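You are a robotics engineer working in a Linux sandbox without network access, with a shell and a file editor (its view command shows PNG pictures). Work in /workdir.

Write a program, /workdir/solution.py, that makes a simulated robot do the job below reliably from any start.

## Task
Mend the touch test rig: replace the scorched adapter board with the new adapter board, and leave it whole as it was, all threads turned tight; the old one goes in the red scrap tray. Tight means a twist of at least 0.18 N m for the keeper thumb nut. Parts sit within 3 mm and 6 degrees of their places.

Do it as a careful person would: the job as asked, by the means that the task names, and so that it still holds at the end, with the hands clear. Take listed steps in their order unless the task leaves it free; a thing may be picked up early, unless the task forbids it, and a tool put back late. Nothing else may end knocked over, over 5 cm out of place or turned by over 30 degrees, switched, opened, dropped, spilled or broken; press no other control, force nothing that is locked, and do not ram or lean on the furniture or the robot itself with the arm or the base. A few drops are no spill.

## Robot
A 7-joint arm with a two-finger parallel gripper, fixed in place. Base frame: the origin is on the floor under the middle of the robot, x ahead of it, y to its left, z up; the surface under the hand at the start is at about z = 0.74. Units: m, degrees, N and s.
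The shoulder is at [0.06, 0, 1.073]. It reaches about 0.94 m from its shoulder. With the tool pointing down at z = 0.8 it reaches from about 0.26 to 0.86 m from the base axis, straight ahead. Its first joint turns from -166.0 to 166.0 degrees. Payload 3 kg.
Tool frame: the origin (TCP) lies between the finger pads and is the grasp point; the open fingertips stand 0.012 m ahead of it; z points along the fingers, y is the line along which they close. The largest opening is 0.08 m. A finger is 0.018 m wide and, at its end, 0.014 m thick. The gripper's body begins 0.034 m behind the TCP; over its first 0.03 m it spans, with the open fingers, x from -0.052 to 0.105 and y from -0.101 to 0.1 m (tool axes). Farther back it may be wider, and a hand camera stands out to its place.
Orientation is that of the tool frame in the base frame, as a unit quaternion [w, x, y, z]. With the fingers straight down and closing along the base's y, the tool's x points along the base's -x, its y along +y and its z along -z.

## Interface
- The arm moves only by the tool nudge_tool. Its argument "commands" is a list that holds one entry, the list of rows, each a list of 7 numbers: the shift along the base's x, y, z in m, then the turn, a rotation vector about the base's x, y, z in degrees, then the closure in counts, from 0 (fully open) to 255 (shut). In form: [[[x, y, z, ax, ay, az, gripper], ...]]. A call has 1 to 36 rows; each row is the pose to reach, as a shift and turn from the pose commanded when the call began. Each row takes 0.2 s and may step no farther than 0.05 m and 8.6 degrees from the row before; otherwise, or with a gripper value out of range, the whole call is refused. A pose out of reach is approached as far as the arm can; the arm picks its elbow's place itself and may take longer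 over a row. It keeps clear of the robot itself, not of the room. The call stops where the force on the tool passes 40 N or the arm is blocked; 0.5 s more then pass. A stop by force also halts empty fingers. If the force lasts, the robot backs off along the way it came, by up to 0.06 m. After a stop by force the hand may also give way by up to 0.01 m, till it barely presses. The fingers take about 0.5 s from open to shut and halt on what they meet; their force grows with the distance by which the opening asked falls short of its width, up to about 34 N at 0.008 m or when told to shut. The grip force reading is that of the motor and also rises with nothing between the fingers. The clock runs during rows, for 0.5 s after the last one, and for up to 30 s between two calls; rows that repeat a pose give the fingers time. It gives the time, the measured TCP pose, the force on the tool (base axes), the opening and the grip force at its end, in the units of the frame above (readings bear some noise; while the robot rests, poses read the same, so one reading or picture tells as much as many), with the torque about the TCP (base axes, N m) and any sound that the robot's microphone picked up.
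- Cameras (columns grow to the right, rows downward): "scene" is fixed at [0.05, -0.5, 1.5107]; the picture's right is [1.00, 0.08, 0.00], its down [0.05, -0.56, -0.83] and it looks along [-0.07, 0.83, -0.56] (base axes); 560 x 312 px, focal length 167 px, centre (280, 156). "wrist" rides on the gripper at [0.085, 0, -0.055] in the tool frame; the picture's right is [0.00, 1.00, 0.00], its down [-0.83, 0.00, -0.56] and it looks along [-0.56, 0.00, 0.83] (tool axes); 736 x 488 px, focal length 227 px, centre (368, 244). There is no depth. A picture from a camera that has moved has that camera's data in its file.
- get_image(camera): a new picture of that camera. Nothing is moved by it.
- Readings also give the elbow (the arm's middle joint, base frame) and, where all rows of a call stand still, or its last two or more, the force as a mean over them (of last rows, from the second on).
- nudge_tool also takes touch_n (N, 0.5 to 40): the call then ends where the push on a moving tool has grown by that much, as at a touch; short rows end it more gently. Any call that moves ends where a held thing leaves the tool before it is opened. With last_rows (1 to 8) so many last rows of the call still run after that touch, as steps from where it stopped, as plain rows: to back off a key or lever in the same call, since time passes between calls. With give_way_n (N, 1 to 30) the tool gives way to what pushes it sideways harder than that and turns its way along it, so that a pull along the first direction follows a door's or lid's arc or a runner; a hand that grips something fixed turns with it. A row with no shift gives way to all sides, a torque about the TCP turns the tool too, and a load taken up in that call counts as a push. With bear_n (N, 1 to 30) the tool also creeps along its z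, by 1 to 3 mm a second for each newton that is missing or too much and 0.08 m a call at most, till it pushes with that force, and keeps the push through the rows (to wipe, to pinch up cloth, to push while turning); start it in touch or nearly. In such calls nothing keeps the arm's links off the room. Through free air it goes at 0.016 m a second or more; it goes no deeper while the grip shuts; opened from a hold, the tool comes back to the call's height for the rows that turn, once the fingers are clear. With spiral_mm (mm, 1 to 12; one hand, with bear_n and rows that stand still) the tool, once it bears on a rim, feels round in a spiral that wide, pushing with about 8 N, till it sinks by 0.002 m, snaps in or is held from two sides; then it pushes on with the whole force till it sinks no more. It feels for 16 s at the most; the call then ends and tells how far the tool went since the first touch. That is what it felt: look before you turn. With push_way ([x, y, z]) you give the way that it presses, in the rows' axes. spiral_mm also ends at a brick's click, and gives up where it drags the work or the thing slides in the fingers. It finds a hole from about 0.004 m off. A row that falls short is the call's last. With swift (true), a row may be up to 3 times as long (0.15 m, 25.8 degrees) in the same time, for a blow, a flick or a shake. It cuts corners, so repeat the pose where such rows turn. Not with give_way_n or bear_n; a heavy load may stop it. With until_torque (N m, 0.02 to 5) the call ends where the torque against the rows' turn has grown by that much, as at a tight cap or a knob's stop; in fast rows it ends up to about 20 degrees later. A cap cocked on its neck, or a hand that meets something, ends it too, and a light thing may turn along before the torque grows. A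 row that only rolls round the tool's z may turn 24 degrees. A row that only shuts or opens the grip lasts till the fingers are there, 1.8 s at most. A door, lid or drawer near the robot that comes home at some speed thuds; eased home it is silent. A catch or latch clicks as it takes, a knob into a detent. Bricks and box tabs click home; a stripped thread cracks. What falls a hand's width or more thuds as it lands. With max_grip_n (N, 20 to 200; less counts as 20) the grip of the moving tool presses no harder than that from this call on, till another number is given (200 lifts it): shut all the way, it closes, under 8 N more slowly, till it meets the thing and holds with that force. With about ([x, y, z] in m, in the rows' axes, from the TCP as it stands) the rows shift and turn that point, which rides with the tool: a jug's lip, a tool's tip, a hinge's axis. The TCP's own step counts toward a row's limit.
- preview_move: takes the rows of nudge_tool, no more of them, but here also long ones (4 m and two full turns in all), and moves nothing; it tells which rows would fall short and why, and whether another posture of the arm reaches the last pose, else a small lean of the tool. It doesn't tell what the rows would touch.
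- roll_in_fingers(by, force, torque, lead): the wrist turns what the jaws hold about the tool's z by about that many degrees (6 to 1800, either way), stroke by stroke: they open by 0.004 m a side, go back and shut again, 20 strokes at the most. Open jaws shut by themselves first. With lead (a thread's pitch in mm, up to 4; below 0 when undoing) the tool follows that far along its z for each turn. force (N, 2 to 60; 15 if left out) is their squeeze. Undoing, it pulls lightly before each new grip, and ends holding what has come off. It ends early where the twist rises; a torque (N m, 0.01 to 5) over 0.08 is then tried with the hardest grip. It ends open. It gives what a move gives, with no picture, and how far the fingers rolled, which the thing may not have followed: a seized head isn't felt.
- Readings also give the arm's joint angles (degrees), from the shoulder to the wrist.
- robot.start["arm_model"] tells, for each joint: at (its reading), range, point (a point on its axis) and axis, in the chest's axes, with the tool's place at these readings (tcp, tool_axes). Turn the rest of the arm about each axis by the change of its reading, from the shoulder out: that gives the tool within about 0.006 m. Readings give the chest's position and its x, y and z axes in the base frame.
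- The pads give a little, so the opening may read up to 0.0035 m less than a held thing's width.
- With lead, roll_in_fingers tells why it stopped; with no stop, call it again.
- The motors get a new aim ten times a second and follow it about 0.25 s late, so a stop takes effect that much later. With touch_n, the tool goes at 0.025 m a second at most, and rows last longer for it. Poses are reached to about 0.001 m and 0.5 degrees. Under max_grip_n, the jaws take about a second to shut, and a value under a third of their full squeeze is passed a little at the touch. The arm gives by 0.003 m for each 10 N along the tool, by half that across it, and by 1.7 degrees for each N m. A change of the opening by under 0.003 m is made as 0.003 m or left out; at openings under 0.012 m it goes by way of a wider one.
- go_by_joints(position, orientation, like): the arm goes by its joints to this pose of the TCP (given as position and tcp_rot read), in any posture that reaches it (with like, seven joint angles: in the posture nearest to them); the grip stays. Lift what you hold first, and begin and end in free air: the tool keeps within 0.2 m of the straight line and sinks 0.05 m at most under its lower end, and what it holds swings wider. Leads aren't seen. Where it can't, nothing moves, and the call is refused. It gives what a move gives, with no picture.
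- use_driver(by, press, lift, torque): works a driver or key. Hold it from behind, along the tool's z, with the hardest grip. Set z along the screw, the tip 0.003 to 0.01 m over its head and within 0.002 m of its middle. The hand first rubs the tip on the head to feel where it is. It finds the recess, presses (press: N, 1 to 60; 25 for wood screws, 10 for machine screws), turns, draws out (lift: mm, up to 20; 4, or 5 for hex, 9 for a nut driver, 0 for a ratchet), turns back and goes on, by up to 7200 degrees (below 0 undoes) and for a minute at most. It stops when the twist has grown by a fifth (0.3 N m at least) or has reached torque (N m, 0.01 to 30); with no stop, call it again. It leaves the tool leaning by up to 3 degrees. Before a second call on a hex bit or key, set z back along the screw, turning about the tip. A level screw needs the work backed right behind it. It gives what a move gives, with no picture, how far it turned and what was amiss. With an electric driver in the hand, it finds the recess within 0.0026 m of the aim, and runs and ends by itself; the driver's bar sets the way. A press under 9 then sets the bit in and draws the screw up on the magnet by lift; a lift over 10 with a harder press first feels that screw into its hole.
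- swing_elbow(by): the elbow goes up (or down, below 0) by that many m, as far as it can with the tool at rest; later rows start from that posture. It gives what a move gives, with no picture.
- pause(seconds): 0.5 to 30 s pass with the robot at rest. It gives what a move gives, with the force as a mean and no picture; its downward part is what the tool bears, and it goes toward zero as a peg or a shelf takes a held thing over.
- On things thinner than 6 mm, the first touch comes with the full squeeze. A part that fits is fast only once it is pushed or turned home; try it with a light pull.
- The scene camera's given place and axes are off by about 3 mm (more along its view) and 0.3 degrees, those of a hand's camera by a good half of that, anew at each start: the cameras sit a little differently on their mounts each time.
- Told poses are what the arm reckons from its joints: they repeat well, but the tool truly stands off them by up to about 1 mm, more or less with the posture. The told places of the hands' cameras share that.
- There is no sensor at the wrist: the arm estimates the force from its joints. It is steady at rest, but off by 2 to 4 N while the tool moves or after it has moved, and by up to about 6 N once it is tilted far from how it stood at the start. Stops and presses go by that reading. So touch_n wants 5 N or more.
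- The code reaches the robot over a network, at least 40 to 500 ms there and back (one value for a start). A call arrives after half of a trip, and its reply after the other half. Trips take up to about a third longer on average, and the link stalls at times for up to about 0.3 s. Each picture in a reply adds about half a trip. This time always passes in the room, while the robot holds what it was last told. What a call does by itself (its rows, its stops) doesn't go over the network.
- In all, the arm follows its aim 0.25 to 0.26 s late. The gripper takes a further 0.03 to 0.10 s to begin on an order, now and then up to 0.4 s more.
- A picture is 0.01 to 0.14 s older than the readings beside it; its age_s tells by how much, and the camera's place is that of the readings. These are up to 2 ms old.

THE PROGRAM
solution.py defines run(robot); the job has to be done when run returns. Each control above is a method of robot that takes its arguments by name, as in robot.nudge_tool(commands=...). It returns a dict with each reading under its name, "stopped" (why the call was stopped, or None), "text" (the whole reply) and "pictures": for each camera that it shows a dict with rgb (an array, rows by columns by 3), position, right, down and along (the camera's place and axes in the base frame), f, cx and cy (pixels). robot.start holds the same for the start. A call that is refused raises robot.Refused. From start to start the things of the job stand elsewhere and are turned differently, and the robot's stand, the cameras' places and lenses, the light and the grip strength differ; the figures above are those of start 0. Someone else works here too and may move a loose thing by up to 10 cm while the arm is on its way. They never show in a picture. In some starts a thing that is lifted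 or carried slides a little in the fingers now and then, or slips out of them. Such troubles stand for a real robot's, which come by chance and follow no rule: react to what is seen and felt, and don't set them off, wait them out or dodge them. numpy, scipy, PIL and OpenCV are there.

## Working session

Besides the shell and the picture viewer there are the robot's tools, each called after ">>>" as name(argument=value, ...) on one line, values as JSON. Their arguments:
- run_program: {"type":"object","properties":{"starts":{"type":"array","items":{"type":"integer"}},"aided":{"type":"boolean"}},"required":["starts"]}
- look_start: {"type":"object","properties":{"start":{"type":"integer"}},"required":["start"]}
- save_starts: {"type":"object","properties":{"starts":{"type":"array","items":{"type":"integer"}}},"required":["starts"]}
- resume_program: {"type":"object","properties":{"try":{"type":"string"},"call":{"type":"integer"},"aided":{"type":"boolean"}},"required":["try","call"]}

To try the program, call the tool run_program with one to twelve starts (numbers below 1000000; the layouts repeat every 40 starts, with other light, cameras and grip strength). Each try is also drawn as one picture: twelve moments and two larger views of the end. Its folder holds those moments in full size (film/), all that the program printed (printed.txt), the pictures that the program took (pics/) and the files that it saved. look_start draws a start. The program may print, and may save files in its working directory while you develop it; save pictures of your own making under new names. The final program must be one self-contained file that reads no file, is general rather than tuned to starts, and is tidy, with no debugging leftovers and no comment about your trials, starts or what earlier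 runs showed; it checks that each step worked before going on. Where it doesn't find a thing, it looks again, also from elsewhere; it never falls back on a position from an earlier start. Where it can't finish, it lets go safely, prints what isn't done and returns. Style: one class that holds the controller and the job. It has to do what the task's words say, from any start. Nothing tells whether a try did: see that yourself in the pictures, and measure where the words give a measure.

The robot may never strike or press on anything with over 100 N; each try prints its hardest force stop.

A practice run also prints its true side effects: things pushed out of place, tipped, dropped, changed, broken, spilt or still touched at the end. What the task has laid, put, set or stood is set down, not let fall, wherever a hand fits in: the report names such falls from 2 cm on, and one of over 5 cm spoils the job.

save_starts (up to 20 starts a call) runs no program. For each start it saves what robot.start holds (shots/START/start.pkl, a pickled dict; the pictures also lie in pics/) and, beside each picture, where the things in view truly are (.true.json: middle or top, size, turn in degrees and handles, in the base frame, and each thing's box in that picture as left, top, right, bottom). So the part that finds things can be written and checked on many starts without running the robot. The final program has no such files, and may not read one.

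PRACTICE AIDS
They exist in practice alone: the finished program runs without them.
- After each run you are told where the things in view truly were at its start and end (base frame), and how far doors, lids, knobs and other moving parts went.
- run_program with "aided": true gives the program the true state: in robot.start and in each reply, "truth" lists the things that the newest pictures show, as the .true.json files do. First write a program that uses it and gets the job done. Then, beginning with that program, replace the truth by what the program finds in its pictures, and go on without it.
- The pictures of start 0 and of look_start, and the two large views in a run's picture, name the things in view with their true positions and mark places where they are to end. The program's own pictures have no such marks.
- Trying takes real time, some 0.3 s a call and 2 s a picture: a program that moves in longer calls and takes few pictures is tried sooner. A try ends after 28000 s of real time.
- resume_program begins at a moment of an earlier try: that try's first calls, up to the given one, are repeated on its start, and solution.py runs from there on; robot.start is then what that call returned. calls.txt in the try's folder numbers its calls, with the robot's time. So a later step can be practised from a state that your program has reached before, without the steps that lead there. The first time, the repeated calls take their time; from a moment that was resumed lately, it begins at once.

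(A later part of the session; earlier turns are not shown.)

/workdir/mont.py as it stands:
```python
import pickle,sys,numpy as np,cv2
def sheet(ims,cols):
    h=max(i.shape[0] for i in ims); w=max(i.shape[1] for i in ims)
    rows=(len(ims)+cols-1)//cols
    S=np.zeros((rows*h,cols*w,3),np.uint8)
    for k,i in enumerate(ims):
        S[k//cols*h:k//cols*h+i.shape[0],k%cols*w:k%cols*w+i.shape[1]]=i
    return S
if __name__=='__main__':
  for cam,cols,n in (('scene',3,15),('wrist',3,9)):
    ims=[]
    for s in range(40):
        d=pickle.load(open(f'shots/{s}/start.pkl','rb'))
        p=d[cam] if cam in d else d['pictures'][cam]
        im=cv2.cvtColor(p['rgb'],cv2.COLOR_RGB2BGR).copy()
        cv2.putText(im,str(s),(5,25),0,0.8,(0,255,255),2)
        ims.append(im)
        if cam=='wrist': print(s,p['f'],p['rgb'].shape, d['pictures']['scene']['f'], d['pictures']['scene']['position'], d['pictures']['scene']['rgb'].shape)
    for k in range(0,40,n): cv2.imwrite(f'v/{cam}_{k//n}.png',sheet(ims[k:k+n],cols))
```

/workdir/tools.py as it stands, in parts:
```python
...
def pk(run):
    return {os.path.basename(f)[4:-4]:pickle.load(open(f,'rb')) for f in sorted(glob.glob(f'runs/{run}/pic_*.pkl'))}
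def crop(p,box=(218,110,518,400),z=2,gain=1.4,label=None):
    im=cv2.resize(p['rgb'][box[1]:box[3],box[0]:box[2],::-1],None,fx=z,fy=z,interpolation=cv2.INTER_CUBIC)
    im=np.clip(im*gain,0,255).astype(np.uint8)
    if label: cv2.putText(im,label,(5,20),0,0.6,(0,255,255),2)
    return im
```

>>> run_program(starts=[1,3,4,5,6,7,17,23,24,30,36,38], aided=true)

```text
start 1: the program crashed; ended at 22 s after 15 calls; force stops 0; side effects: none; picture: runs/014_start1/film.png
truly, at the start (base frame, m): new adapter board middle [0.216, 0.839, 0.749], turned 69.0 degrees; keeper bar middle [0.461, 0.548, 0.786], turned -45.0 degrees; keeper thumb nut middle [0.462, 0.548, 0.798], turned -45.0 degrees; clear guard middle [0.445, 0.565, 0.802], turned -45.0 degrees; scorched adapter board middle [0.431, 0.579, 0.785], turned -45.0 degrees; red scrap tray top [0.639, 0.356, 0.744], turned -45.0 degrees
truly, at the end (base frame, m): new adapter board middle [0.216, 0.839, 0.749], turned 69.0 degrees; keeper thumb nut middle [0.462, 0.548, 0.798], turned -45.0 degrees; clear guard middle [0.445, 0.565, 0.802], turned -45.0 degrees; scorched adapter board middle [0.431, 0.579, 0.785], turned -45.0 degrees; red scrap tray top [0.639, 0.356, 0.744], turned -45.0 degrees; test rig leaflet middle [0.578, 0.735, 0.873], turned -57.0 degrees
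1.0, 1.5, -0.5] T=[-0.17, 0.05, 0.22] w=0.08 gf=0.0 j7=15.9  
OBST test rig leaflet [0.214 0.026 0.873] [0.42, 0.193, 0.265] -102.0
move       t=5.2 p=[0.4307, 0.5513, 0.8697] e=[-25.2   0.1  -0.1] F=[-0.1, 0.0, 0.9] T=[-0.07, -0.09, 0.05] w=0.08 gf=0.0 j7=73.3  
move       t=8.1 p=[0.4304, 0.551, 0.8705] e=[45.1  0.  -0.3] F=[0.0, 0.0, -0.3] T=[0.09, 0.14, -0.03] w=0.08 gf=0.0 j7=9.3  
move       t=11.2 p=[0.4306, 0.5508, 0.8702] e=[ 1.15e+02  1.00e-01 -1.00e-01] F=[-0.5, -0.7, 1.0] T=[0.0, -0.01, 0.15] w=0.08 gf=0.1 j7=-55.1  
move       t=14.6 p=[0.1991, 0.7465, 0.8703] e=[29.3  0.1 -0.1] F=[1.0, 0.5, -1.3] T=[-0.11, -0.03, 0.0] w=0.08 gf=0.0 j7=48.8  
move       t=18.2 p=[0.1994, 0.7472, 0.8305] e=[ 1.298e+02  0.000e+00 -1.000e-01] F=[0.9, 1.7, -0.5] T=[-0.24, 0.11, 0.25] w=0.08 gf=0.1 j7=-44.6  
move       t=21.0 p=[0.1987, 0.7476, 0.8303] e=[79.4  0.2 -0.1] F=[0.1, 1.3, -0.1] T=[-0.11, 0.1, 0.02] w=0.08 gf=0.1 j7=2.0  
     {'name': 'new adapter board', 'centre': [0.216, 0.839, 0.749], 'size': [0.056, 0.044, 0.018], 'yaw': 69.0, 'tilt': 0, 'foot_top_z': [0.74, 0.758]}
     {'name': 'keeper thumb nut', 'centre': [0.462, 0.548, 0.798], 'size': [0.026, 0.026, 0.015], 'yaw': -45.0, 'tilt': 0, 'foot_top_z': [0.791, 0.806]}
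     {'name': 'clear guard', 'centre': [0.445, 0.565, 0.802], 'size': [0.108, 0.058, 0.051], 'yaw': -45.0, 'tilt': 0, 'foot_top_z': [0.776, 0.827]}
     {'name': 'scorched adapter board', 'centre': [0.431, 0.579, 0.785], 'size': [0.056, 0.044, 0.018], 'yaw': -45.0, 'tilt': 0, 'foot_top_z': [0.776, 0.794]}
     {'name': 'red scrap tray', 'top': [0.639, 0.356, 0.744], 'size': [0.104, 0.084], 'yaw': -45.0}
     {'name': 'test rig leaflet', 'centre': [0.578, 0.735, 0.873], 'size': [0.42, 0.193, 0.265], 'yaw': -57.0, 'tilt': 0, 'foot_top_z': [0.74, 1.005]}
Traceback (most recent call last):
  File "solution.py", line 19, in run
    r=robot.preview_move(commands=[[[*(e*0.02),-0.07,0,0,0,0],[*(e*0.04),-0.07,0,0,0,0],[*(e*0.1),-0.07,0,0,0,0]]]); print('PREV',{k:v for k,v in r.items() if k!='truth'})
Refused: a row must be a list of 7 entries

start 3: the program crashed; ended at 19 s after 15 calls; force stops 0; side effects: none; picture: runs/014_start3/film.png
truly, at the start (base frame, m): new adapter board middle [0.244, 0.698, 0.749], turned -65.0 degrees; keeper bar middle [0.461, 0.548, 0.786], turned -45.0 degrees; keeper thumb nut middle [0.462, 0.548, 0.798], turned -45.0 degrees; clear guard middle [0.445, 0.565, 0.802], turned -45.0 degrees; scorched adapter board middle [0.431, 0.579, 0.785], turned -45.0 degrees; red scrap tray top [0.639, 0.356, 0.744], turned -45.0 degrees
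truly, at the end (base frame, m): new adapter board middle [0.244, 0.698, 0.749], turned -65.0 degrees; keeper bar middle [0.461, 0.548, 0.786], turned -45.0 degrees; keeper thumb nut middle [0.462, 0.548, 0.798], turned -45.0 degrees; clear guard middle [0.445, 0.565, 0.802], turned -45.0 degrees; scorched adapter board middle [0.431, 0.579, 0.785], turned -45.0 degrees; red scrap tray top [0.639, 0.356, 0.744], turned -45.0 degrees; test rig leaflet middle [0.664, 0.715, 0.873], turned -38.0 degrees
12, 0.5512, 0.8702] e=[-25.3   0.1   0. ] F=[-2.9, 3.2, 0.9] T=[-0.33, -0.37, 0.05] w=0.08 gf=0.0 j7=73.8  
move       t=7.4 p=[0.4311, 0.5508, 0.8701] e=[45.  -0.2 -0.2] F=[-1.0, 2.7, 0.1] T=[-0.28, -0.2, 0.0] w=0.08 gf=0.1 j7=9.6  
move       t=10.1 p=[0.4312, 0.5504, 0.8701] e=[ 1.153e+02 -1.000e-01 -2.000e-01] F=[-1.8, 2.1, 2.4] T=[-0.21, -0.29, -0.07] w=0.08 gf=0.0 j7=-53.8  
move       t=13.4 p=[0.2436, 0.6974, 0.8693] e=[25.2  0.2 -0. ] F=[-2.3, 0.9, 3.6] T=[-0.07, -0.3, -0.01] w=0.08 gf=0.1 j7=48.3  
move       t=16.8 p=[0.2438, 0.6979, 0.8295] e=[ 1.254e+02  1.000e-01 -1.000e-01] F=[-1.5, 1.0, 1.5] T=[-0.19, -0.25, 0.05] w=0.08 gf=0.1 j7=-43.1  
move       t=19.0 p=[0.2435, 0.6983, 0.8305] e=[75.1  0.1  0.2] F=[-1.7, 2.6, 3.7] T=[-0.28, -0.22, 0.01] w=0.08 gf=0.1 j7=2.7  
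     {'name': 'new adapter board', 'centre': [0.244, 0.698, 0.749], 'size': [0.056, 0.044, 0.018], 'yaw': -65.0, 'tilt': 0, 'foot_top_z': [0.74, 0.758]}
     {'name': 'keeper bar', 'centre': [0.461, 0.548, 0.786], 'size': [0.049, 0.02, 0.009], 'yaw': -45.0, 'tilt': 0, 'foot_top_z': [0.782, 0.791]}
     {'name': 'keeper thumb nut', 'centre': [0.462, 0.548, 0.798], 'size': [0.026, 0.026, 0.015], 'yaw': -45.0, 'tilt': 0, 'foot_top_z': [0.791, 0.806]}
     {'name': 'clear guard', 'centre': [0.445, 0.565, 0.802], 'size': [0.108, 0.058, 0.051], 'yaw': -45.0, 'tilt': 0, 'foot_top_z': [0.776, 0.827]}
     {'name': 'scorched adapter board', 'centre': [0.431, 0.579, 0.785], 'size': [0.056, 0.044, 0.018], 'yaw': -45.0, 'tilt': 0, 'foot_top_z': [0.776, 0.794]}
     {'name': 'red scrap tray', 'top': [0.639, 0.356, 0.744], 'size': [0.104, 0.084], 'yaw': -45.0}
     {'name': 'test rig leaflet', 'centre': [0.664, 0.715, 0.873], 'size': [0.42, 0.193, 0.265], 'yaw': -38.0, 'tilt': 0, 'foot_top_z': [0.74, 1.005]}
Traceback (most recent call last):
  File "solution.py", line 19, in run
    r=robot.preview_move(commands=[[[*(e*0.02),-0.07,0,0,0,0],[*(e*0.04),-0.07,0,0,0,0],[*(e*0.1),-0.07,0,0,0,0]]]); print('PREV',{k:v for k,v in r.items() if k!='truth'})
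Refused: a row must be a list of 7 entries

start 4: the program crashed; ended at 22 s after 15 calls; force stops 0; side effects: none; picture: runs/014_start4/film.png
truly, at the start (base frame, m): new adapter board middle [0.248, 0.824, 0.749], turned -97.0 degrees; keeper bar middle [0.532, 0.548, 0.786], turned -45.0 degrees; keeper thumb nut middle [0.533, 0.548, 0.798], turned -45.0 degrees; clear guard middle [0.516, 0.565, 0.802], turned -45.0 degrees; scorched adapter board middle [0.501, 0.579, 0.785], turned -45.0 degrees; red scrap tray top [0.71, 0.356, 0.744], turned -45.0 degrees
truly, at the end (base frame, m): new adapter board middle [0.248, 0.824, 0.749], turned -97.0 degrees; keeper bar middle [0.532, 0.548, 0.786], turned -45.0 degrees; keeper thumb nut middle [0.533, 0.548, 0.798], turned -45.0 degrees; clear guard middle [0.516, 0.565, 0.802], turned -45.0 degrees; scorched adapter board middle [0.501, 0.579, 0.785], turned -45.0 degrees; red scrap tray top [0.71, 0.356, 0.744], turned -45.0 degrees; test rig leaflet middle [0.623, 0.784, 0.873], turned -31.0 degrees
5017, 0.5511, 0.8705] e=[-25.1   0.1   0.1] F=[-1.1, -0.7, 1.2] T=[0.11, -0.09, -0.08] w=0.0799 gf=0.2 j7=70.8  
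move       t=8.1 p=[0.502, 0.5511, 0.8706] e=[45.2 -0.3 -0.2] F=[-0.2, -0.4, -0.7] T=[-0.03, 0.02, 0.05] w=0.0799 gf=0.1 j7=7.2  
move       t=11.2 p=[0.5017, 0.5516, 0.8704] e=[ 1.153e+02 -2.000e-01 -1.000e-01] F=[-0.5, -1.3, 1.0] T=[0.16, -0.02, -0.02] w=0.0799 gf=0.0 j7=-57.3  
move       t=14.8 p=[0.2287, 0.7412, 0.8703] e=[27.1  0.1 -0. ] F=[-0.1, -0.6, 0.2] T=[0.18, 0.02, -0.03] w=0.0799 gf=0.1 j7=50.7  
move       t=18.7 p=[0.2284, 0.7406, 0.8294] e=[127.2  -0.2   0.2] F=[-0.6, -0.4, 0.4] T=[-0.01, -0.02, 0.19] w=0.0799 gf=0.0 j7=-41.5  
move       t=21.4 p=[0.2293, 0.7406, 0.8296] e=[77.2 -0.   0.2] F=[0.6, -2.0, 0.7] T=[0.17, 0.19, 0.07] w=0.0799 gf=0.0 j7=3.9  
     {'name': 'new adapter board', 'centre': [0.248, 0.824, 0.749], 'size': [0.056, 0.044, 0.018], 'yaw': -97.0, 'tilt': 0, 'foot_top_z': [0.74, 0.758]}
     {'name': 'keeper bar', 'centre': [0.532, 0.548, 0.786], 'size': [0.049, 0.02, 0.009], 'yaw': -45.0, 'tilt': 0, 'foot_top_z': [0.782, 0.791]}
     {'name': 'keeper thumb nut', 'centre': [0.533, 0.548, 0.798], 'size': [0.026, 0.026, 0.015], 'yaw': -45.0, 'tilt': 0, 'foot_top_z': [0.791, 0.806]}
     {'name': 'clear guard', 'centre': [0.516, 0.565, 0.802], 'size': [0.108, 0.058, 0.051], 'yaw': -45.0, 'tilt': 0, 'foot_top_z': [0.776, 0.827]}
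     {'name': 'scorched adapter board', 'centre': [0.501, 0.579, 0.785], 'size': [0.056, 0.044, 0.018], 'yaw': -45.0, 'tilt': 0, 'foot_top_z': [0.776, 0.794]}
     {'name': 'red scrap tray', 'top': [0.71, 0.356, 0.744], 'size': [0.104, 0.084], 'yaw': -45.0}
     {'name': 'test rig leaflet', 'centre': [0.623, 0.784, 0.873], 'size': [0.42, 0.193, 0.265], 'yaw': -31.0, 'tilt': 0, 'foot_top_z': [0.74, 1.005]}
Traceback (most recent call last):
  File "solution.py", line 19, in run
    r=robot.preview_move(commands=[[[*(e*0.02),-0.07,0,0,0,0],[*(e*0.04),-0.07,0,0,0,0],[*(e*0.1),-0.07,0,0,0,0]]]); print('PREV',{k:v for k,v in r.items() if k!='truth'})
Refused: a row must be a list of 7 entries

start 5: the program crashed; ended at 26 s after 15 calls; force stops 0; side effects: none; picture: runs/014_start5/film.png
truly, at the start (base frame, m): new adapter board middle [0.263, 0.727, 0.751], turned -134.0 degrees; keeper bar middle [0.497, 0.513, 0.786], turned -45.0 degrees; keeper thumb nut middle [0.497, 0.513, 0.798], turned -45.0 degrees; clear guard middle [0.48, 0.53, 0.802], turned -45.0 degrees; scorched adapter board middle [0.466, 0.544, 0.785], turned -45.0 degrees; red scrap tray top [0.675, 0.321, 0.744], turned -45.0 degrees
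truly, at the end (base frame, m): new adapter board middle [0.263, 0.727, 0.751], turned -134.0 degrees; clear guard middle [0.48, 0.53, 0.802], turned -45.0 degrees; scorched adapter board middle [0.466, 0.544, 0.785], turned -45.0 degrees; red scrap tray top [0.675, 0.321, 0.744], turned -45.0 degrees; test rig leaflet middle [0.639, 0.695, 0.873], turned -39.0 degrees
move       t=3.9 p=[0.3735, 0.495, 1.0006] e=[45.2 -0.  -0.1] F=[-0.4, -0.5, 1.2] T=[0.12, -0.11, -0.09] w=0.08 gf=0.1 j7=13.8  
OBST test rig leaflet [0.229 0.004 0.873] [0.42, 0.193, 0.265] -84.0
move       t=7.2 p=[0.4656, 0.5157, 0.8705] e=[-25.   -0.1  -0.1] F=[-0.3, 0.9, 1.1] T=[-0.17, 0.08, 0.0] w=0.08 gf=0.0 j7=74.3  
move       t=10.5 p=[0.4658, 0.5156, 0.8704] e=[45.4 -0.2  0.1] F=[0.0, -0.5, 0.4] T=[0.1, -0.09, -0.12] w=0.08 gf=0.0 j7=10.3  
move       t=14.6 p=[0.4653, 0.5157, 0.8706] e=[ 1.15e+02 -2.00e-01  1.00e-01] F=[0.1, 0.6, -0.1] T=[-0.16, -0.03, 0.03] w=0.08 gf=0.1 j7=-52.9  
move       t=18.4 p=[0.2624, 0.7265, 0.8697] e=[24.4 -0.2  0. ] F=[0.5, -0.6, 0.8] T=[0.0, -0.12, -0.06] w=0.08 gf=0.1 j7=53.1  
move       t=22.4 p=[0.2628, 0.7264, 0.8298] e=[ 1.246e+02 -1.000e-01 -1.000e-01] F=[2.0, -0.5, 0.4] T=[0.04, 0.3, 0.04] w=0.08 gf=0.1 j7=-39.7  
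move       t=25.3 p=[0.2638, 0.7267, 0.8309] e=[74.4  0.2  0. ] F=[0.5, -1.1, 0.7] T=[0.09, 0.15, -0.14] w=0.08 gf=0.1 j7=6.6  
     {'name': 'new adapter board', 'centre': [0.263, 0.727, 0.751], 'size': [0.056, 0.044, 0.018], 'yaw': -134.0, 'tilt': 5, 'foot_top_z': [0.74, 0.762]}
     {'name': 'clear guard', 'centre': [0.48, 0.53, 0.802], 'size': [0.108, 0.058, 0.051], 'yaw': -45.0, 'tilt': 0, 'foot_top_z': [0.776, 0.827]}
     {'name': 'scorched adapter board', 'centre': [0.466, 0.544, 0.785], 'size': [0.056, 0.044, 0.018], 'yaw': -45.0, 'tilt': 0, 'foot_top_z': [0.776, 0.794]}
     {'name': 'red scrap tray', 'top': [0.675, 0.321, 0.744], 'size': [0.104, 0.084], 'yaw': -45.0}
     {'name': 'test rig leaflet', 'centre': [0.639, 0.695, 0.873], 'size': [0.42, 0.193, 0.265], 'yaw': -39.0, 'tilt': 0, 'foot_top_z': [0.74, 1.005]}
Traceback (most recent call last):
  File "solution.py", line 19, in run
    r=robot.preview_move(commands=[[[*(e*0.02),-0.07,0,0,0,0],[*(e*0.04),-0.07,0,0,0,0],[*(e*0.1),-0.07,0,0,0,0]]]); print('PREV',{k:v for k,v in r.items() if k!='truth'})
Refused: a row must be a list of 7 entries

start 6: the program crashed; ended at 20 s after 15 calls; force stops 0; side effects: none; picture: runs/014_start6/film.png
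truly, at the start (base frame, m): new adapter board middle [0.623, 0.536, 0.755], turned -79.0 degrees; keeper bar middle [0.664, 0.162, 0.786], turned -90.0 degrees; keeper thumb nut middle [0.664, 0.161, 0.798], turned -90.0 degrees; clear guard middle [0.664, 0.185, 0.802], turned -90.0 degrees; scorched adapter board middle [0.664, 0.205, 0.785], turned -90.0 degrees; red scrap tray top [0.654, -0.1, 0.744], turned -90.0 degrees
truly, at the end (base frame, m): new adapter board middle [0.623, 0.536, 0.755], turned -79.0 degrees; red scrap tray top [0.654, -0.1, 0.744], turned -90.0 degrees; test rig leaflet middle [0.908, 0.211, 0.873], turned -103.0 degrees
2356, 0.9995] e=[ 0.   0.1 -0.1] F=[1.6, 0.5, 1.6] T=[-0.19, 0.12, -0.04] w=0.08 gf=0.1 j7=25.5  
OBST test rig leaflet [0.244 0.026 0.873] [0.42, 0.193, 0.265] -103.0
move       t=4.8 p=[0.6442, 0.1848, 0.8701] e=[-70.2   0.1   0.1] F=[1.2, 0.9, 0.9] T=[-0.2, 0.09, -0.01] w=0.08 gf=0.1 j7=85.3  
move       t=7.6 p=[0.644, 0.1852, 0.87] e=[ 0.2 -0.  -0.3] F=[1.9, 0.3, 0.3] T=[-0.18, 0.21, -0.18] w=0.08 gf=0.0 j7=20.9  
move       t=10.5 p=[0.644, 0.1853, 0.8701] e=[70.  -0.1 -0.1] F=[1.4, 1.4, -0.5] T=[-0.25, -0.05, -0.09] w=0.08 gf=0.1 j7=-43.6  
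move       t=13.5 p=[0.6107, 0.5238, 0.8701] e=[-6.7  0.  -0. ] F=[2.0, -0.2, 0.9] T=[-0.09, 0.15, -0.03] w=0.08 gf=0.1 j7=53.0  
move       t=17.1 p=[0.6106, 0.5247, 0.8298] e=[93.8  0.3 -0. ] F=[0.3, -0.4, 0.2] T=[-0.03, 0.02, -0.13] w=0.08 gf=0.0 j7=-40.5  
move       t=19.6 p=[0.6107, 0.5244, 0.8303] e=[43.7  0.1  0.1] F=[3.3, 0.4, 0.6] T=[-0.23, 0.23, -0.05] w=0.08 gf=0.1 j7=6.1  
     {'name': 'new adapter board', 'centre': [0.623, 0.536, 0.755], 'size': [0.056, 0.044, 0.018], 'yaw': -79.0, 'tilt': 16, 'foot_top_z': [0.739, 0.771]}
     {'name': 'keeper bar', 'centre': [0.664, 0.162, 0.786], 'size': [0.049, 0.02, 0.009], 'yaw': -90.0, 'tilt': 0, 'foot_top_z': [0.782, 0.791]}
     {'name': 'clear guard', 'centre': [0.664, 0.185, 0.802], 'size': [0.108, 0.058, 0.051], 'yaw': -90.0, 'tilt': 0, 'foot_top_z': [0.776, 0.827]}
     {'name': 'scorched adapter board', 'centre': [0.664, 0.205, 0.785], 'size': [0.056, 0.044, 0.018], 'yaw': -90.0, 'tilt': 0, 'foot_top_z': [0.776, 0.794]}
     {'name': 'red scrap tray', 'top': [0.654, -0.1, 0.744], 'size': [0.104, 0.084], 'yaw': -90.0}
     {'name': 'test rig leaflet', 'centre': [0.908, 0.211, 0.873], 'size': [0.42, 0.193, 0.265], 'yaw': -103.0, 'tilt': 0, 'foot_top_z': [0.74, 1.005]}
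Traceback (most recent call last):
  File "solution.py", line 19, in run
    r=robot.preview_move(commands=[[[*(e*0.02),-0.07,0,0,0,0],[*(e*0.04),-0.07,0,0,0,0],[*(e*0.1),-0.07,0,0,0,0]]]); print('PREV',{k:v for k,v in r.items() if k!='truth'})
Refused: a row must be a list of 7 entries

start 7: the program crashed; ended at 25 s after 15 calls; force stops 0; side effects: none; picture: runs/014_start7/film.png
truly, at the start (base frame, m): new adapter board middle [0.211, 0.699, 0.749], turned 23.0 degrees; keeper bar middle [0.461, 0.619, 0.786], turned -45.0 degrees; keeper thumb nut middle [0.462, 0.619, 0.798], turned -45.0 degrees; clear guard middle [0.445, 0.636, 0.802], turned -45.0 degrees; scorched adapter board middle [0.431, 0.65, 0.785], turned -45.0 degrees; red scrap tray top [0.639, 0.427, 0.744], turned -45.0 degrees
truly, at the end (base frame, m): new adapter board middle [0.211, 0.699, 0.749], turned 23.0 degrees; keeper bar middle [0.461, 0.619, 0.786], turned -45.0 degrees; keeper thumb nut middle [0.462, 0.619, 0.798], turned -45.0 degrees; clear guard middle [0.445, 0.636, 0.802], turned -45.0 degrees; scorched adapter board middle [0.431, 0.65, 0.785], turned -45.0 degrees; red scrap tray top [0.639, 0.427, 0.744], turned -45.0 degrees; test rig leaflet middle [0.581, 0.866, 0.873], turned -32.0 degrees
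 t=6.9 p=[0.4306, 0.6222, 0.8701] e=[-25.2   0.2   0.2] F=[0.1, -0.3, 0.2] T=[-0.07, 0.0, 0.08] w=0.08 gf=0.1 j7=88.1  
move       t=10.0 p=[0.4308, 0.6213, 0.8694] e=[45.2  0.1 -0.1] F=[-0.6, -0.2, 0.7] T=[-0.01, -0.02, 0.1] w=0.08 gf=0.1 j7=23.5  
move       t=13.2 p=[0.4307, 0.6217, 0.8698] e=[ 1.15e+02  1.00e-01 -1.00e-01] F=[0.6, 0.1, 0.3] T=[0.08, 0.19, -0.02] w=0.08 gf=0.1 j7=-41.3  
move       t=16.7 p=[0.2109, 0.698, 0.8694] e=[27.5 -0.1  0. ] F=[-0.1, -1.3, 1.2] T=[0.13, 0.03, 0.04] w=0.08 gf=0.1 j7=58.9  
move       t=20.7 p=[0.2111, 0.6988, 0.8302] e=[ 1.279e+02 -1.000e-01 -2.000e-01] F=[0.4, -0.3, 0.4] T=[0.1, 0.11, 0.14] w=0.08 gf=0.0 j7=-32.4  
move       t=23.6 p=[0.2114, 0.6987, 0.8298] e=[77.7 -0.1 -0.1] F=[0.1, 0.0, 0.0] T=[0.06, 0.0, 0.06] w=0.08 gf=0.2 j7=13.7  
     {'name': 'new adapter board', 'centre': [0.211, 0.699, 0.749], 'size': [0.056, 0.044, 0.018], 'yaw': 23.0, 'tilt': 0, 'foot_top_z': [0.74, 0.758]}
     {'name': 'keeper bar', 'centre': [0.461, 0.619, 0.786], 'size': [0.049, 0.02, 0.009], 'yaw': -45.0, 'tilt': 0, 'foot_top_z': [0.782, 0.791]}
     {'name': 'keeper thumb nut', 'centre': [0.462, 0.619, 0.798], 'size': [0.026, 0.026, 0.015], 'yaw': -45.0, 'tilt': 0, 'foot_top_z': [0.791, 0.806]}
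     {'name': 'clear guard', 'centre': [0.445, 0.636, 0.802], 'size': [0.108, 0.058, 0.051], 'yaw': -45.0, 'tilt': 0, 'foot_top_z': [0.776, 0.827]}
     {'name': 'scorched adapter board', 'centre': [0.431, 0.65, 0.785], 'size': [0.056, 0.044, 0.018], 'yaw': -45.0, 'tilt': 0, 'foot_top_z': [0.776, 0.794]}
     {'name': 'red scrap tray', 'top': [0.639, 0.427, 0.744], 'size': [0.104, 0.084], 'yaw': -45.0}
     {'name': 'test rig leaflet', 'centre': [0.581, 0.866, 0.873], 'size': [0.42, 0.193, 0.265], 'yaw': -32.0, 'tilt': 0, 'foot_top_z': [0.74, 1.005]}
Traceback (most recent call last):
  File "solution.py", line 19, in run
    r=robot.preview_move(commands=[[[*(e*0.02),-0.07,0,0,0,0],[*(e*0.04),-0.07,0,0,0,0],[*(e*0.1),-0.07,0,0,0,0]]]); print('PREV',{k:v for k,v in r.items() if k!='truth'})
Refused: a row must be a list of 7 entries

start 17: the program crashed; ended at 20 s after 15 calls; force stops 0; side effects: none; picture: runs/014_start17/film.png
truly, at the start (base frame, m): new adapter board middle [0.687, -0.253, 0.749], turned 85.0 degrees; keeper bar middle [0.549, -0.461, 0.786], turned -135.0 degrees; keeper thumb nut middle [0.548, -0.462, 0.798], turned -135.0 degrees; clear guard middle [0.565, -0.445, 0.802], turned -135.0 degrees; scorched adapter board middle [0.579, -0.43, 0.785], turned -135.0 degrees; red scrap tray top [0.357, -0.639, 0.744], turned -135.0 degrees; red scrap tray middle [0.357, -0.639, 0.752], turned -135.0 degrees
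truly, at the end (base frame, m): new adapter board middle [0.687, -0.253, 0.749], turned 85.0 degrees; clear guard middle [0.565, -0.445, 0.802], turned -135.0 degrees; scorched adapter board middle [0.579, -0.43, 0.785], turned -135.0 degrees; red scrap tray top [0.357, -0.639, 0.744], turned -135.0 degrees; test rig leaflet middle [0.813, -0.527, 0.873], turned -137.0 degrees
move       t=1.8 p=[0.5295, -0.3399, 1.0] e=[-45.4   0.2   0.2] F=[-0.4, -0.5, 1.0] T=[0.04, 0.15, 0.07] w=0.08 gf=0.1 j7=-0.3  
OBST test rig leaflet [0.233 0.117 0.873] [0.42, 0.193, 0.265] -92.0
move       t=4.5 p=[0.5509, -0.4311, 0.8704] e=[-1.15e+02  2.00e-01  1.00e-01] F=[-0.8, 0.1, 0.0] T=[-0.02, 0.13, 0.02] w=0.08 gf=0.1 j7=49.8  
move       t=7.2 p=[0.5502, -0.4308, 0.8695] e=[-44.9   0.1   0.1] F=[-0.5, 0.6, -1.1] T=[-0.05, 0.2, 0.07] w=0.08 gf=0.1 j7=-15.2  
move       t=10.0 p=[0.5511, -0.431, 0.8699] e=[25.2  0.1 -0. ] F=[0.1, 1.1, -0.3] T=[-0.13, 0.15, 0.03] w=0.08 gf=0.0 j7=-78.1  
move       t=13.5 p=[0.6869, -0.2535, 0.8697] e=[-72.4  -0.   -0.2] F=[-0.5, 0.4, -0.7] T=[-0.03, 0.08, 0.02] w=0.08 gf=0.1 j7=31.3  
move       t=17.0 p=[0.6866, -0.2525, 0.83] e=[28.1 -0.1 -0.2] F=[-1.3, -1.5, -0.4] T=[0.15, 0.02, 0.07] w=0.08 gf=0.0 j7=-60.8  
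move       t=19.3 p=[0.6871, -0.2528, 0.8301] e=[-22.1  -0.3  -0.1] F=[1.3, 0.6, -0.5] T=[-0.1, 0.25, 0.07] w=0.08 gf=0.0 j7=-16.2  
     {'name': 'new adapter board', 'centre': [0.687, -0.253, 0.749], 'size': [0.056, 0.044, 0.018], 'yaw': 85.0, 'tilt': 0, 'foot_top_z': [0.74, 0.758]}
     {'name': 'clear guard', 'centre': [0.565, -0.445, 0.802], 'size': [0.108, 0.058, 0.051], 'yaw': -135.0, 'tilt': 0, 'foot_top_z': [0.776, 0.827]}
     {'name': 'scorched adapter board', 'centre': [0.579, -0.43, 0.785], 'size': [0.056, 0.044, 0.018], 'yaw': -135.0, 'tilt': 0, 'foot_top_z': [0.776, 0.794]}
     {'name': 'red scrap tray', 'top': [0.357, -0.639, 0.744], 'size': [0.104, 0.084], 'yaw': -135.0}
     {'name': 'test rig leaflet', 'centre': [0.813, -0.527, 0.873], 'size': [0.42, 0.193, 0.265], 'yaw': -137.0, 'tilt': 0, 'foot_top_z': [0.74, 1.005]}
Traceback (most recent call last):
  File "solution.py", line 19, in run
    r=robot.preview_move(commands=[[[*(e*0.02),-0.07,0,0,0,0],[*(e*0.04),-0.07,0,0,0,0],[*(e*0.1),-0.07,0,0,0,0]]]); print('PREV',{k:v for k,v in r.items() if k!='truth'})
Refused: a row must be a list of 7 entries

start 23: the program crashed; ended at 27 s after 15 calls; force stops 0; side effects: none; picture: runs/014_start23/film.png
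truly, at the start (base frame, m): new adapter board middle [0.577, 0.473, 0.756], turned 19.0 degrees; keeper bar middle [0.664, 0.112, 0.786], turned -90.0 degrees; keeper thumb nut middle [0.664, 0.111, 0.798], turned -90.0 degrees; clear guard middle [0.664, 0.135, 0.802], turned -90.0 degrees; scorched adapter board middle [0.664, 0.155, 0.785], turned -90.0 degrees; red scrap tray top [0.654, -0.15, 0.744], turned -90.0 degrees
truly, at the end (base frame, m): new adapter board middle [0.577, 0.473, 0.756], turned 19.0 degrees; red scrap tray top [0.654, -0.15, 0.744], turned -90.0 degrees; test rig leaflet middle [0.893, 0.26, 0.873], turned -95.0 degrees
move       t=3.7 p=[0.5641, 0.185, 1.0] e=[ 0.   0.1 -0.1] F=[-1.6, 0.0, -0.8] T=[0.11, -0.15, -0.05] w=0.08 gf=0.0 j7=21.8  
OBST test rig leaflet [0.229 0.125 0.873] [0.42, 0.193, 0.265] -95.0
move       t=6.9 p=[0.6445, 0.1349, 0.87] e=[-70.4   0.3   0. ] F=[-1.0, 1.8, 1.8] T=[-0.11, 0.06, 0.0] w=0.08 gf=0.2 j7=91.2  
move       t=10.3 p=[0.644, 0.1348, 0.8702] e=[ 0.2  0.2 -0.1] F=[0.2, 1.2, -1.0] T=[-0.13, 0.27, 0.12] w=0.08 gf=0.0 j7=27.1  
move       t=13.6 p=[0.6441, 0.1351, 0.8704] e=[70.3  0.1  0.1] F=[-0.2, 1.1, 0.3] T=[0.16, 0.02, -0.01] w=0.08 gf=0.0 j7=-36.6  
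move       t=17.8 p=[0.5782, 0.4718, 0.8706] e=[-7.3  0.2 -0.1] F=[-0.3, 0.3, 1.1] T=[0.0, 0.07, -0.08] w=0.08 gf=0.0 j7=62.7  
move       t=22.8 p=[0.5771, 0.473, 0.8302] e=[92.5  0.1 -0.2] F=[1.8, 0.2, 2.4] T=[0.07, 0.12, 0.06] w=0.08 gf=0.0 j7=-28.1  
move       t=25.6 p=[0.5774, 0.4735, 0.8304] e=[42.2  0.2  0.2] F=[0.0, 0.6, 1.5] T=[-0.02, 0.07, -0.04] w=0.08 gf=0.0 j7=18.5  
     {'name': 'new adapter board', 'centre': [0.577, 0.473, 0.756], 'size': [0.056, 0.044, 0.018], 'yaw': 19.0, 'tilt': 21, 'foot_top_z': [0.738, 0.773]}
     {'name': 'clear guard', 'centre': [0.664, 0.135, 0.802], 'size': [0.108, 0.058, 0.051], 'yaw': -90.0, 'tilt': 0, 'foot_top_z': [0.776, 0.827]}
     {'name': 'scorched adapter board', 'centre': [0.664, 0.155, 0.785], 'size': [0.056, 0.044, 0.018], 'yaw': -90.0, 'tilt': 0, 'foot_top_z': [0.776, 0.794]}
     {'name': 'red scrap tray', 'top': [0.654, -0.15, 0.744], 'size': [0.104, 0.084], 'yaw': -90.0}
     {'name': 'test rig leaflet', 'centre': [0.893, 0.26, 0.873], 'size': [0.42, 0.193, 0.265], 'yaw': -95.0, 'tilt': 0, 'foot_top_z': [0.74, 1.005]}
Traceback (most recent call last):
  File "solution.py", line 19, in run
    r=robot.preview_move(commands=[[[*(e*0.02),-0.07,0,0,0,0],[*(e*0.04),-0.07,0,0,0,0],[*(e*0.1),-0.07,0,0,0,0]]]); print('PREV',{k:v for k,v in r.items() if k!='truth'})
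Refused: a row must be a list of 7 entries

start 24: the program crashed; ended at 20 s after 15 calls; force stops 0; side effects: none; picture: runs/014_start24/film.png
truly, at the start (base frame, m): new adapter board middle [0.822, 0.356, 0.749], turned 125.0 degrees; keeper bar middle [0.764, 0.112, 0.786], turned -90.0 degrees; keeper thumb nut middle [0.764, 0.111, 0.798], turned -90.0 degrees; clear guard middle [0.764, 0.135, 0.802], turned -90.0 degrees; scorched adapter board middle [0.764, 0.155, 0.785], turned -90.0 degrees; red scrap tray top [0.754, -0.15, 0.744], turned -90.0 degrees
truly, at the end (base frame, m): new adapter board middle [0.822, 0.356, 0.749], turned 125.0 degrees; keeper bar middle [0.764, 0.112, 0.786], turned -90.0 degrees; keeper thumb nut middle [0.764, 0.111, 0.798], turned -90.0 degrees; clear guard middle [0.764, 0.135, 0.802], turned -90.0 degrees; scorched adapter board middle [0.764, 0.155, 0.785], turned -90.0 degrees; red scrap tray top [0.754, -0.15, 0.744], turned -90.0 degrees; test rig leaflet middle [0.996, 0.126, 0.873], turned -91.0 degrees
move       t=5.5 p=[0.7437, 0.1347, 0.8697] e=[-70.2   0.2  -0.1] F=[-0.7, 0.1, -1.5] T=[0.05, -0.16, -0.01] w=0.08 gf=0.1 j7=81.6  
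move       t=8.1 p=[0.744, 0.1348, 0.8702] e=[ 0.2  0.1 -0.3] F=[-0.4, 0.7, -1.4] T=[-0.01, -0.06, -0.13] w=0.08 gf=0.1 j7=18.1  
move       t=10.8 p=[0.7441, 0.135, 0.8705] e=[70.  -0.1 -0.2] F=[-0.8, -0.5, -1.3] T=[0.09, -0.06, -0.05] w=0.08 gf=0.1 j7=-46.2  
move       t=14.1 p=[0.7485, 0.3216, 0.8701] e=[-25.1   0.   -0.2] F=[0.3, 2.0, -1.2] T=[-0.02, -0.03, -0.05] w=0.08 gf=0.1 j7=53.9  
move       t=17.6 p=[0.7488, 0.3213, 0.8304] e=[75.2 -0.1 -0.1] F=[-1.0, 0.3, -0.5] T=[-0.02, -0.04, -0.11] w=0.08 gf=0.1 j7=-39.1  
move       t=19.8 p=[0.7486, 0.3216, 0.8307] e=[25.1 -0.2 -0.1] F=[0.1, 0.8, -1.1] T=[-0.03, -0.01, -0.12] w=0.08 gf=0.0 j7=7.6  
     {'name': 'new adapter board', 'centre': [0.822, 0.356, 0.749], 'size': [0.056, 0.044, 0.018], 'yaw': 125.0, 'tilt': 0, 'foot_top_z': [0.74, 0.758]}
     {'name': 'keeper bar', 'centre': [0.764, 0.112, 0.786], 'size': [0.049, 0.02, 0.009], 'yaw': -90.0, 'tilt': 0, 'foot_top_z': [0.782, 0.791]}
     {'name': 'keeper thumb nut', 'centre': [0.764, 0.111, 0.798], 'size': [0.026, 0.026, 0.015], 'yaw': -90.0, 'tilt': 0, 'foot_top_z': [0.791, 0.806]}
     {'name': 'clear guard', 'centre': [0.764, 0.135, 0.802], 'size': [0.108, 0.058, 0.051], 'yaw': -90.0, 'tilt': 0, 'foot_top_z': [0.776, 0.827]}
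     {'name': 'scorched adapter board', 'centre': [0.764, 0.155, 0.785], 'size': [0.056, 0.044, 0.018], 'yaw': -90.0, 'tilt': 0, 'foot_top_z': [0.776, 0.794]}
     {'name': 'red scrap tray', 'top': [0.754, -0.15, 0.744], 'size': [0.104, 0.084], 'yaw': -90.0}
     {'name': 'test rig leaflet', 'centre': [0.996, 0.126, 0.873], 'size': [0.42, 0.193, 0.265], 'yaw': -91.0, 'tilt': 0, 'foot_top_z': [0.74, 1.005]}
Traceback (most recent call last):
  File "solution.py", line 19, in run
    r=robot.preview_move(commands=[[[*(e*0.02),-0.07,0,0,0,0],[*(e*0.04),-0.07,0,0,0,0],[*(e*0.1),-0.07,0,0,0,0]]]); print('PREV',{k:v for k,v in r.items() if k!='truth'})
Refused: a row must be a list of 7 entries

start 30: the program crashed; ended at 18 s after 15 calls; force stops 0; side effects: none; picture: runs/014_start30/film.png
truly, at the start (base frame, m): new adapter board middle [0.082, 0.774, 0.753], turned -176.0 degrees; keeper bar middle [0.391, 0.619, 0.786], turned -45.0 degrees; keeper thumb nut middle [0.391, 0.619, 0.798], turned -45.0 degrees; clear guard middle [0.374, 0.636, 0.802], turned -45.0 degrees; scorched adapter board middle [0.36, 0.65, 0.785], turned -45.0 degrees; red scrap tray top [0.569, 0.427, 0.744], turned -45.0 degrees; red scrap tray middle [0.569, 0.427, 0.752], turned -45.0 degrees
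truly, at the end (base frame, m): new adapter board middle [0.082, 0.774, 0.753], turned -176.0 degrees; clear guard middle [0.374, 0.636, 0.802], turned -45.0 degrees; scorched adapter board middle [0.36, 0.65, 0.785], turned -45.0 degrees; red scrap tray top [0.569, 0.427, 0.744], turned -45.0 degrees; test rig leaflet middle [0.516, 0.87, 0.873], turned -45.0 degrees
move       t=2.0 p=[0.2681, 0.6006, 0.9995] e=[45.  -0.2 -0.4] F=[1.4, 1.0, 0.9] T=[-0.16, 0.21, 0.06] w=0.08 gf=0.2 j7=29.3  
OBST test rig leaflet [0.266 0.065 0.873] [0.42, 0.193, 0.265] -90.0
move       t=4.5 p=[0.36, 0.6221, 0.8704] e=[-25.2   0.2  -0.1] F=[0.5, 0.8, 1.2] T=[-0.19, 0.05, 0.05] w=0.08 gf=0.0 j7=89.1  
move       t=7.0 p=[0.3593, 0.6223, 0.8701] e=[45.2  0.  -0. ] F=[1.3, 0.6, -0.4] T=[-0.14, 0.09, -0.03] w=0.08 gf=0.0 j7=24.6  
move       t=9.6 p=[0.3602, 0.6221, 0.8704] e=[ 1.152e+02 -1.000e-01 -2.000e-01] F=[1.7, 1.0, -0.1] T=[-0.2, 0.24, -0.08] w=0.08 gf=0.1 j7=-39.1  
move       t=12.4 p=[0.0814, 0.7596, 0.8701] e=[38.3  0.1 -0.1] F=[-0.2, 0.6, -0.5] T=[-0.1, 0.13, 0.09] w=0.08 gf=0.0 j7=55.1  
move       t=15.8 p=[0.0818, 0.7597, 0.8299] e=[1.386e+02 1.000e-01 0.000e+00] F=[-0.3, 0.3, 1.3] T=[-0.15, 0.13, 0.13] w=0.08 gf=0.2 j7=-38.3  
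move       t=17.9 p=[0.0813, 0.7597, 0.8298] e=[88.2 -0.2  0.2] F=[2.1, 0.2, 0.0] T=[-0.11, 0.23, 0.11] w=0.08 gf=0.0 j7=9.0  
     {'name': 'new adapter board', 'centre': [0.082, 0.774, 0.753], 'size': [0.056, 0.044, 0.018], 'yaw': -176.0, 'tilt': 13, 'foot_top_z': [0.739, 0.766]}
     {'name': 'clear guard', 'centre': [0.374, 0.636, 0.802], 'size': [0.108, 0.058, 0.051], 'yaw': -45.0, 'tilt': 0, 'foot_top_z': [0.776, 0.827]}
     {'name': 'scorched adapter board', 'centre': [0.36, 0.65, 0.785], 'size': [0.056, 0.044, 0.018], 'yaw': -45.0, 'tilt': 0, 'foot_top_z': [0.776, 0.794]}
     {'name': 'red scrap tray', 'top': [0.569, 0.427, 0.744], 'size': [0.104, 0.084], 'yaw': -45.0}
     {'name': 'test rig leaflet', 'centre': [0.516, 0.87, 0.873], 'size': [0.42, 0.193, 0.265], 'yaw': -45.0, 'tilt': 0, 'foot_top_z': [0.74, 1.005]}
Traceback (most recent call last):
  File "solution.py", line 19, in run
    r=robot.preview_move(commands=[[[*(e*0.02),-0.07,0,0,0,0],[*(e*0.04),-0.07,0,0,0,0],[*(e*0.1),-0.07,0,0,0,0]]]); print('PREV',{k:v for k,v in r.items() if k!='truth'})
Refused: a row must be a list of 7 entries

start 36: the program crashed; ended at 20 s after 15 calls; force stops 0; side effects: none; picture: runs/014_start36/film.png
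truly, at the start (base frame, m): new adapter board middle [0.324, 0.698, 0.761], turned 75.0 degrees; keeper bar middle [0.568, 0.513, 0.786], turned -45.0 degrees; keeper thumb nut middle [0.568, 0.513, 0.798], turned -45.0 degrees; clear guard middle [0.551, 0.53, 0.802], turned -45.0 degrees; scorched adapter board middle [0.537, 0.544, 0.785], turned -45.0 degrees; red scrap tray top [0.745, 0.321, 0.744], turned -45.0 degrees
truly, at the end (base frame, m): new adapter board middle [0.324, 0.698, 0.761], turned 75.0 degrees; clear guard middle [0.551, 0.53, 0.802], turned -45.0 degrees; scorched adapter board middle [0.537, 0.544, 0.785], turned -45.0 degrees; red scrap tray top [0.745, 0.321, 0.744], turned -45.0 degrees; test rig leaflet middle [0.608, 0.769, 0.873], turned -45.0 degrees
move       t=3.3 p=[0.4453, 0.4949, 0.9997] e=[44.8  0.1  0.1] F=[0.7, 0.6, 1.3] T=[-0.03, 0.03, -0.02] w=0.0799 gf=0.0 j7=12.6  
OBST test rig leaflet [0.209 0.129 0.873] [0.42, 0.193, 0.265] -90.0
move       t=5.8 p=[0.5364, 0.5167, 0.8707] e=[-24.9  -0.1   0.1] F=[-0.3, 0.8, 1.0] T=[-0.15, -0.02, -0.03] w=0.0799 gf=0.0 j7=75.6  
move       t=8.3 p=[0.5362, 0.5156, 0.8698] e=[45.  -0.1 -0.1] F=[-0.7, 0.7, 0.1] T=[-0.03, -0.06, -0.02] w=0.0799 gf=0.1 j7=11.6  
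move       t=10.8 p=[0.5366, 0.5157, 0.8698] e=[115.   -0.2  -0.3] F=[0.7, 0.7, 0.1] T=[-0.04, 0.06, -0.01] w=0.0799 gf=0.0 j7=-52.7  
move       t=14.0 p=[0.324, 0.6978, 0.8702] e=[19.  -0.  -0.2] F=[2.2, 0.5, 2.3] T=[-0.05, 0.21, 0.02] w=0.0799 gf=0.0 j7=56.9  
move       t=17.3 p=[0.3236, 0.6982, 0.83] e=[119.3   0.   -0. ] F=[0.7, 0.5, 2.1] T=[-0.02, 0.03, 0.1] w=0.0799 gf=0.1 j7=-36.1  
move       t=19.4 p=[0.3244, 0.6983, 0.8301] e=[69.3  0.2  0.1] F=[-0.1, 0.4, 1.5] T=[0.01, -0.02, 0.0] w=0.0799 gf=0.1 j7=10.8  
     {'name': 'new adapter board', 'centre': [0.324, 0.698, 0.761], 'size': [0.056, 0.044, 0.018], 'yaw': 75.0, 'tilt': 27, 'foot_top_z': [0.738, 0.784]}
     {'name': 'clear guard', 'centre': [0.551, 0.53, 0.802], 'size': [0.108, 0.058, 0.051], 'yaw': -45.0, 'tilt': 0, 'foot_top_z': [0.776, 0.827]}
     {'name': 'scorched adapter board', 'centre': [0.537, 0.544, 0.785], 'size': [0.056, 0.044, 0.018], 'yaw': -45.0, 'tilt': 0, 'foot_top_z': [0.776, 0.794]}
     {'name': 'red scrap tray', 'top': [0.745, 0.321, 0.744], 'size': [0.104, 0.084], 'yaw': -45.0}
     {'name': 'test rig leaflet', 'centre': [0.608, 0.769, 0.873], 'size': [0.42, 0.193, 0.265], 'yaw': -45.0, 'tilt': 0, 'foot_top_z': [0.74, 1.005]}
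Traceback (most recent call last):
  File "solution.py", line 19, in run
    r=robot.preview_move(commands=[[[*(e*0.02),-0.07,0,0,0,0],[*(e*0.04),-0.07,0,0,0,0],[*(e*0.1),-0.07,0,0,0,0]]]); print('PREV',{k:v for k,v in r.items() if k!='truth'})
Refused: a row must be a list of 7 entries

start 38: the program crashed; ended at 20 s after 15 calls; force stops 0; side effects: none; picture: runs/014_start38/film.png
truly, at the start (base frame, m): new adapter board middle [0.558, 0.315, 0.749], turned -147.0 degrees; keeper bar middle [0.664, 0.062, 0.786], turned -90.0 degrees; keeper thumb nut middle [0.664, 0.061, 0.798], turned -90.0 degrees; clear guard middle [0.664, 0.085, 0.802], turned -90.0 degrees; scorched adapter board middle [0.664, 0.105, 0.785], turned -90.0 degrees; red scrap tray top [0.654, -0.2, 0.744], turned -90.0 degrees; red scrap tray middle [0.654, -0.2, 0.752], turned -90.0 degrees
truly, at the end (base frame, m): new adapter board middle [0.558, 0.315, 0.749], turned -147.0 degrees; clear guard middle [0.664, 0.085, 0.802], turned -90.0 degrees; red scrap tray top [0.654, -0.2, 0.744], turned -90.0 degrees; test rig leaflet middle [0.915, 0.195, 0.873], turned -92.0 degrees
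move       t=2.9 p=[0.5635, 0.1343, 1.0] e=[ 0.  0. -0.] F=[-0.3, -1.1, 0.1] T=[0.3, -0.03, 0.06] w=0.08 gf=0.2 j7=15.1  
OBST test rig leaflet [0.251 0.11  0.873] [0.42, 0.193, 0.265] -92.0
move       t=6.2 p=[0.6446, 0.0849, 0.8704] e=[-69.9  -0.1   0.1] F=[-0.9, 0.1, 0.8] T=[0.01, -0.06, -0.04] w=0.08 gf=0.1 j7=80.1  
move       t=8.7 p=[0.6439, 0.0845, 0.8701] e=[ 0.2 -0.  -0.1] F=[0.2, -0.5, 0.1] T=[0.29, -0.05, -0.12] w=0.08 gf=0.0 j7=15.2  
move       t=11.3 p=[0.6437, 0.085, 0.8701] e=[70.   0.1  0.1] F=[-0.6, -0.4, 0.2] T=[0.21, -0.2, 0.0] w=0.08 gf=0.0 j7=-48.4  
move       t=14.2 p=[0.5583, 0.3147, 0.8704] e=[-17.9  -0.2  -0.1] F=[0.6, 0.8, 0.9] T=[0.13, 0.01, -0.13] w=0.08 gf=0.1 j7=58.4  
move       t=17.5 p=[0.5581, 0.3155, 0.8307] e=[82.5  0.2 -0.1] F=[-0.6, -0.6, 0.5] T=[0.23, -0.19, 0.07] w=0.08 gf=0.1 j7=-30.3  
move       t=19.6 p=[0.5581, 0.3141, 0.8306] e=[32.2  0.1  0.2] F=[0.2, -0.1, 0.9] T=[0.08, -0.08, 0.08] w=0.08 gf=0.1 j7=14.0  
     {'name': 'new adapter board', 'centre': [0.558, 0.315, 0.749], 'size': [0.056, 0.044, 0.018], 'yaw': -147.0, 'tilt': 0, 'foot_top_z': [0.74, 0.758]}
     {'name': 'clear guard', 'centre': [0.664, 0.085, 0.802], 'size': [0.108, 0.058, 0.051], 'yaw': -90.0, 'tilt': 0, 'foot_top_z': [0.776, 0.827]}
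     {'name': 'scorched adapter board', 'centre': [0.664, 0.105, 0.785], 'size': [0.056, 0.044, 0.018], 'yaw': -90.0, 'tilt': 0, 'foot_top_z': [0.776, 0.794]}
     {'name': 'red scrap tray', 'top': [0.654, -0.2, 0.744], 'size': [0.104, 0.084], 'yaw': -90.0}
     {'name': 'test rig leaflet', 'centre': [0.915, 0.195, 0.873], 'size': [0.42, 0.193, 0.265], 'yaw': -92.0, 'tilt': 0, 'foot_top_z': [0.74, 1.005]}
Traceback (most recent call last):
  File "solution.py", line 19, in run
    r=robot.preview_move(commands=[[[*(e*0.02),-0.07,0,0,0,0],[*(e*0.04),-0.07,0,0,0,0],[*(e*0.1),-0.07,0,0,0,0]]]); print('PREV',{k:v for k,v in r.items() if k!='truth'})
Refused: a row must be a list of 7 entries
```

```bash
cd /workdir; python3 -c "
from tools import *
ims=[]
for s in (1,3,4,5,6,7,17,23,24,30,36,38):
    P=pk(f'014_start{s}')
    ims.append(crop(P['07_new']['pic'],box=(268,130,468,330),z=2,gain=1.0,label=str(s)))
cv2.imwrite('v/a.png',sheet(ims,4))
P=pk('014_start36')
cv2.imwrite('v/b.png',sheet([crop(P[k]['pic'],box=(0,0,736,440),z=1,gain=1.0) for k in ('01_high','02_cal','03_cal','04_cal')],2))
"
```

```text
(no output)
```

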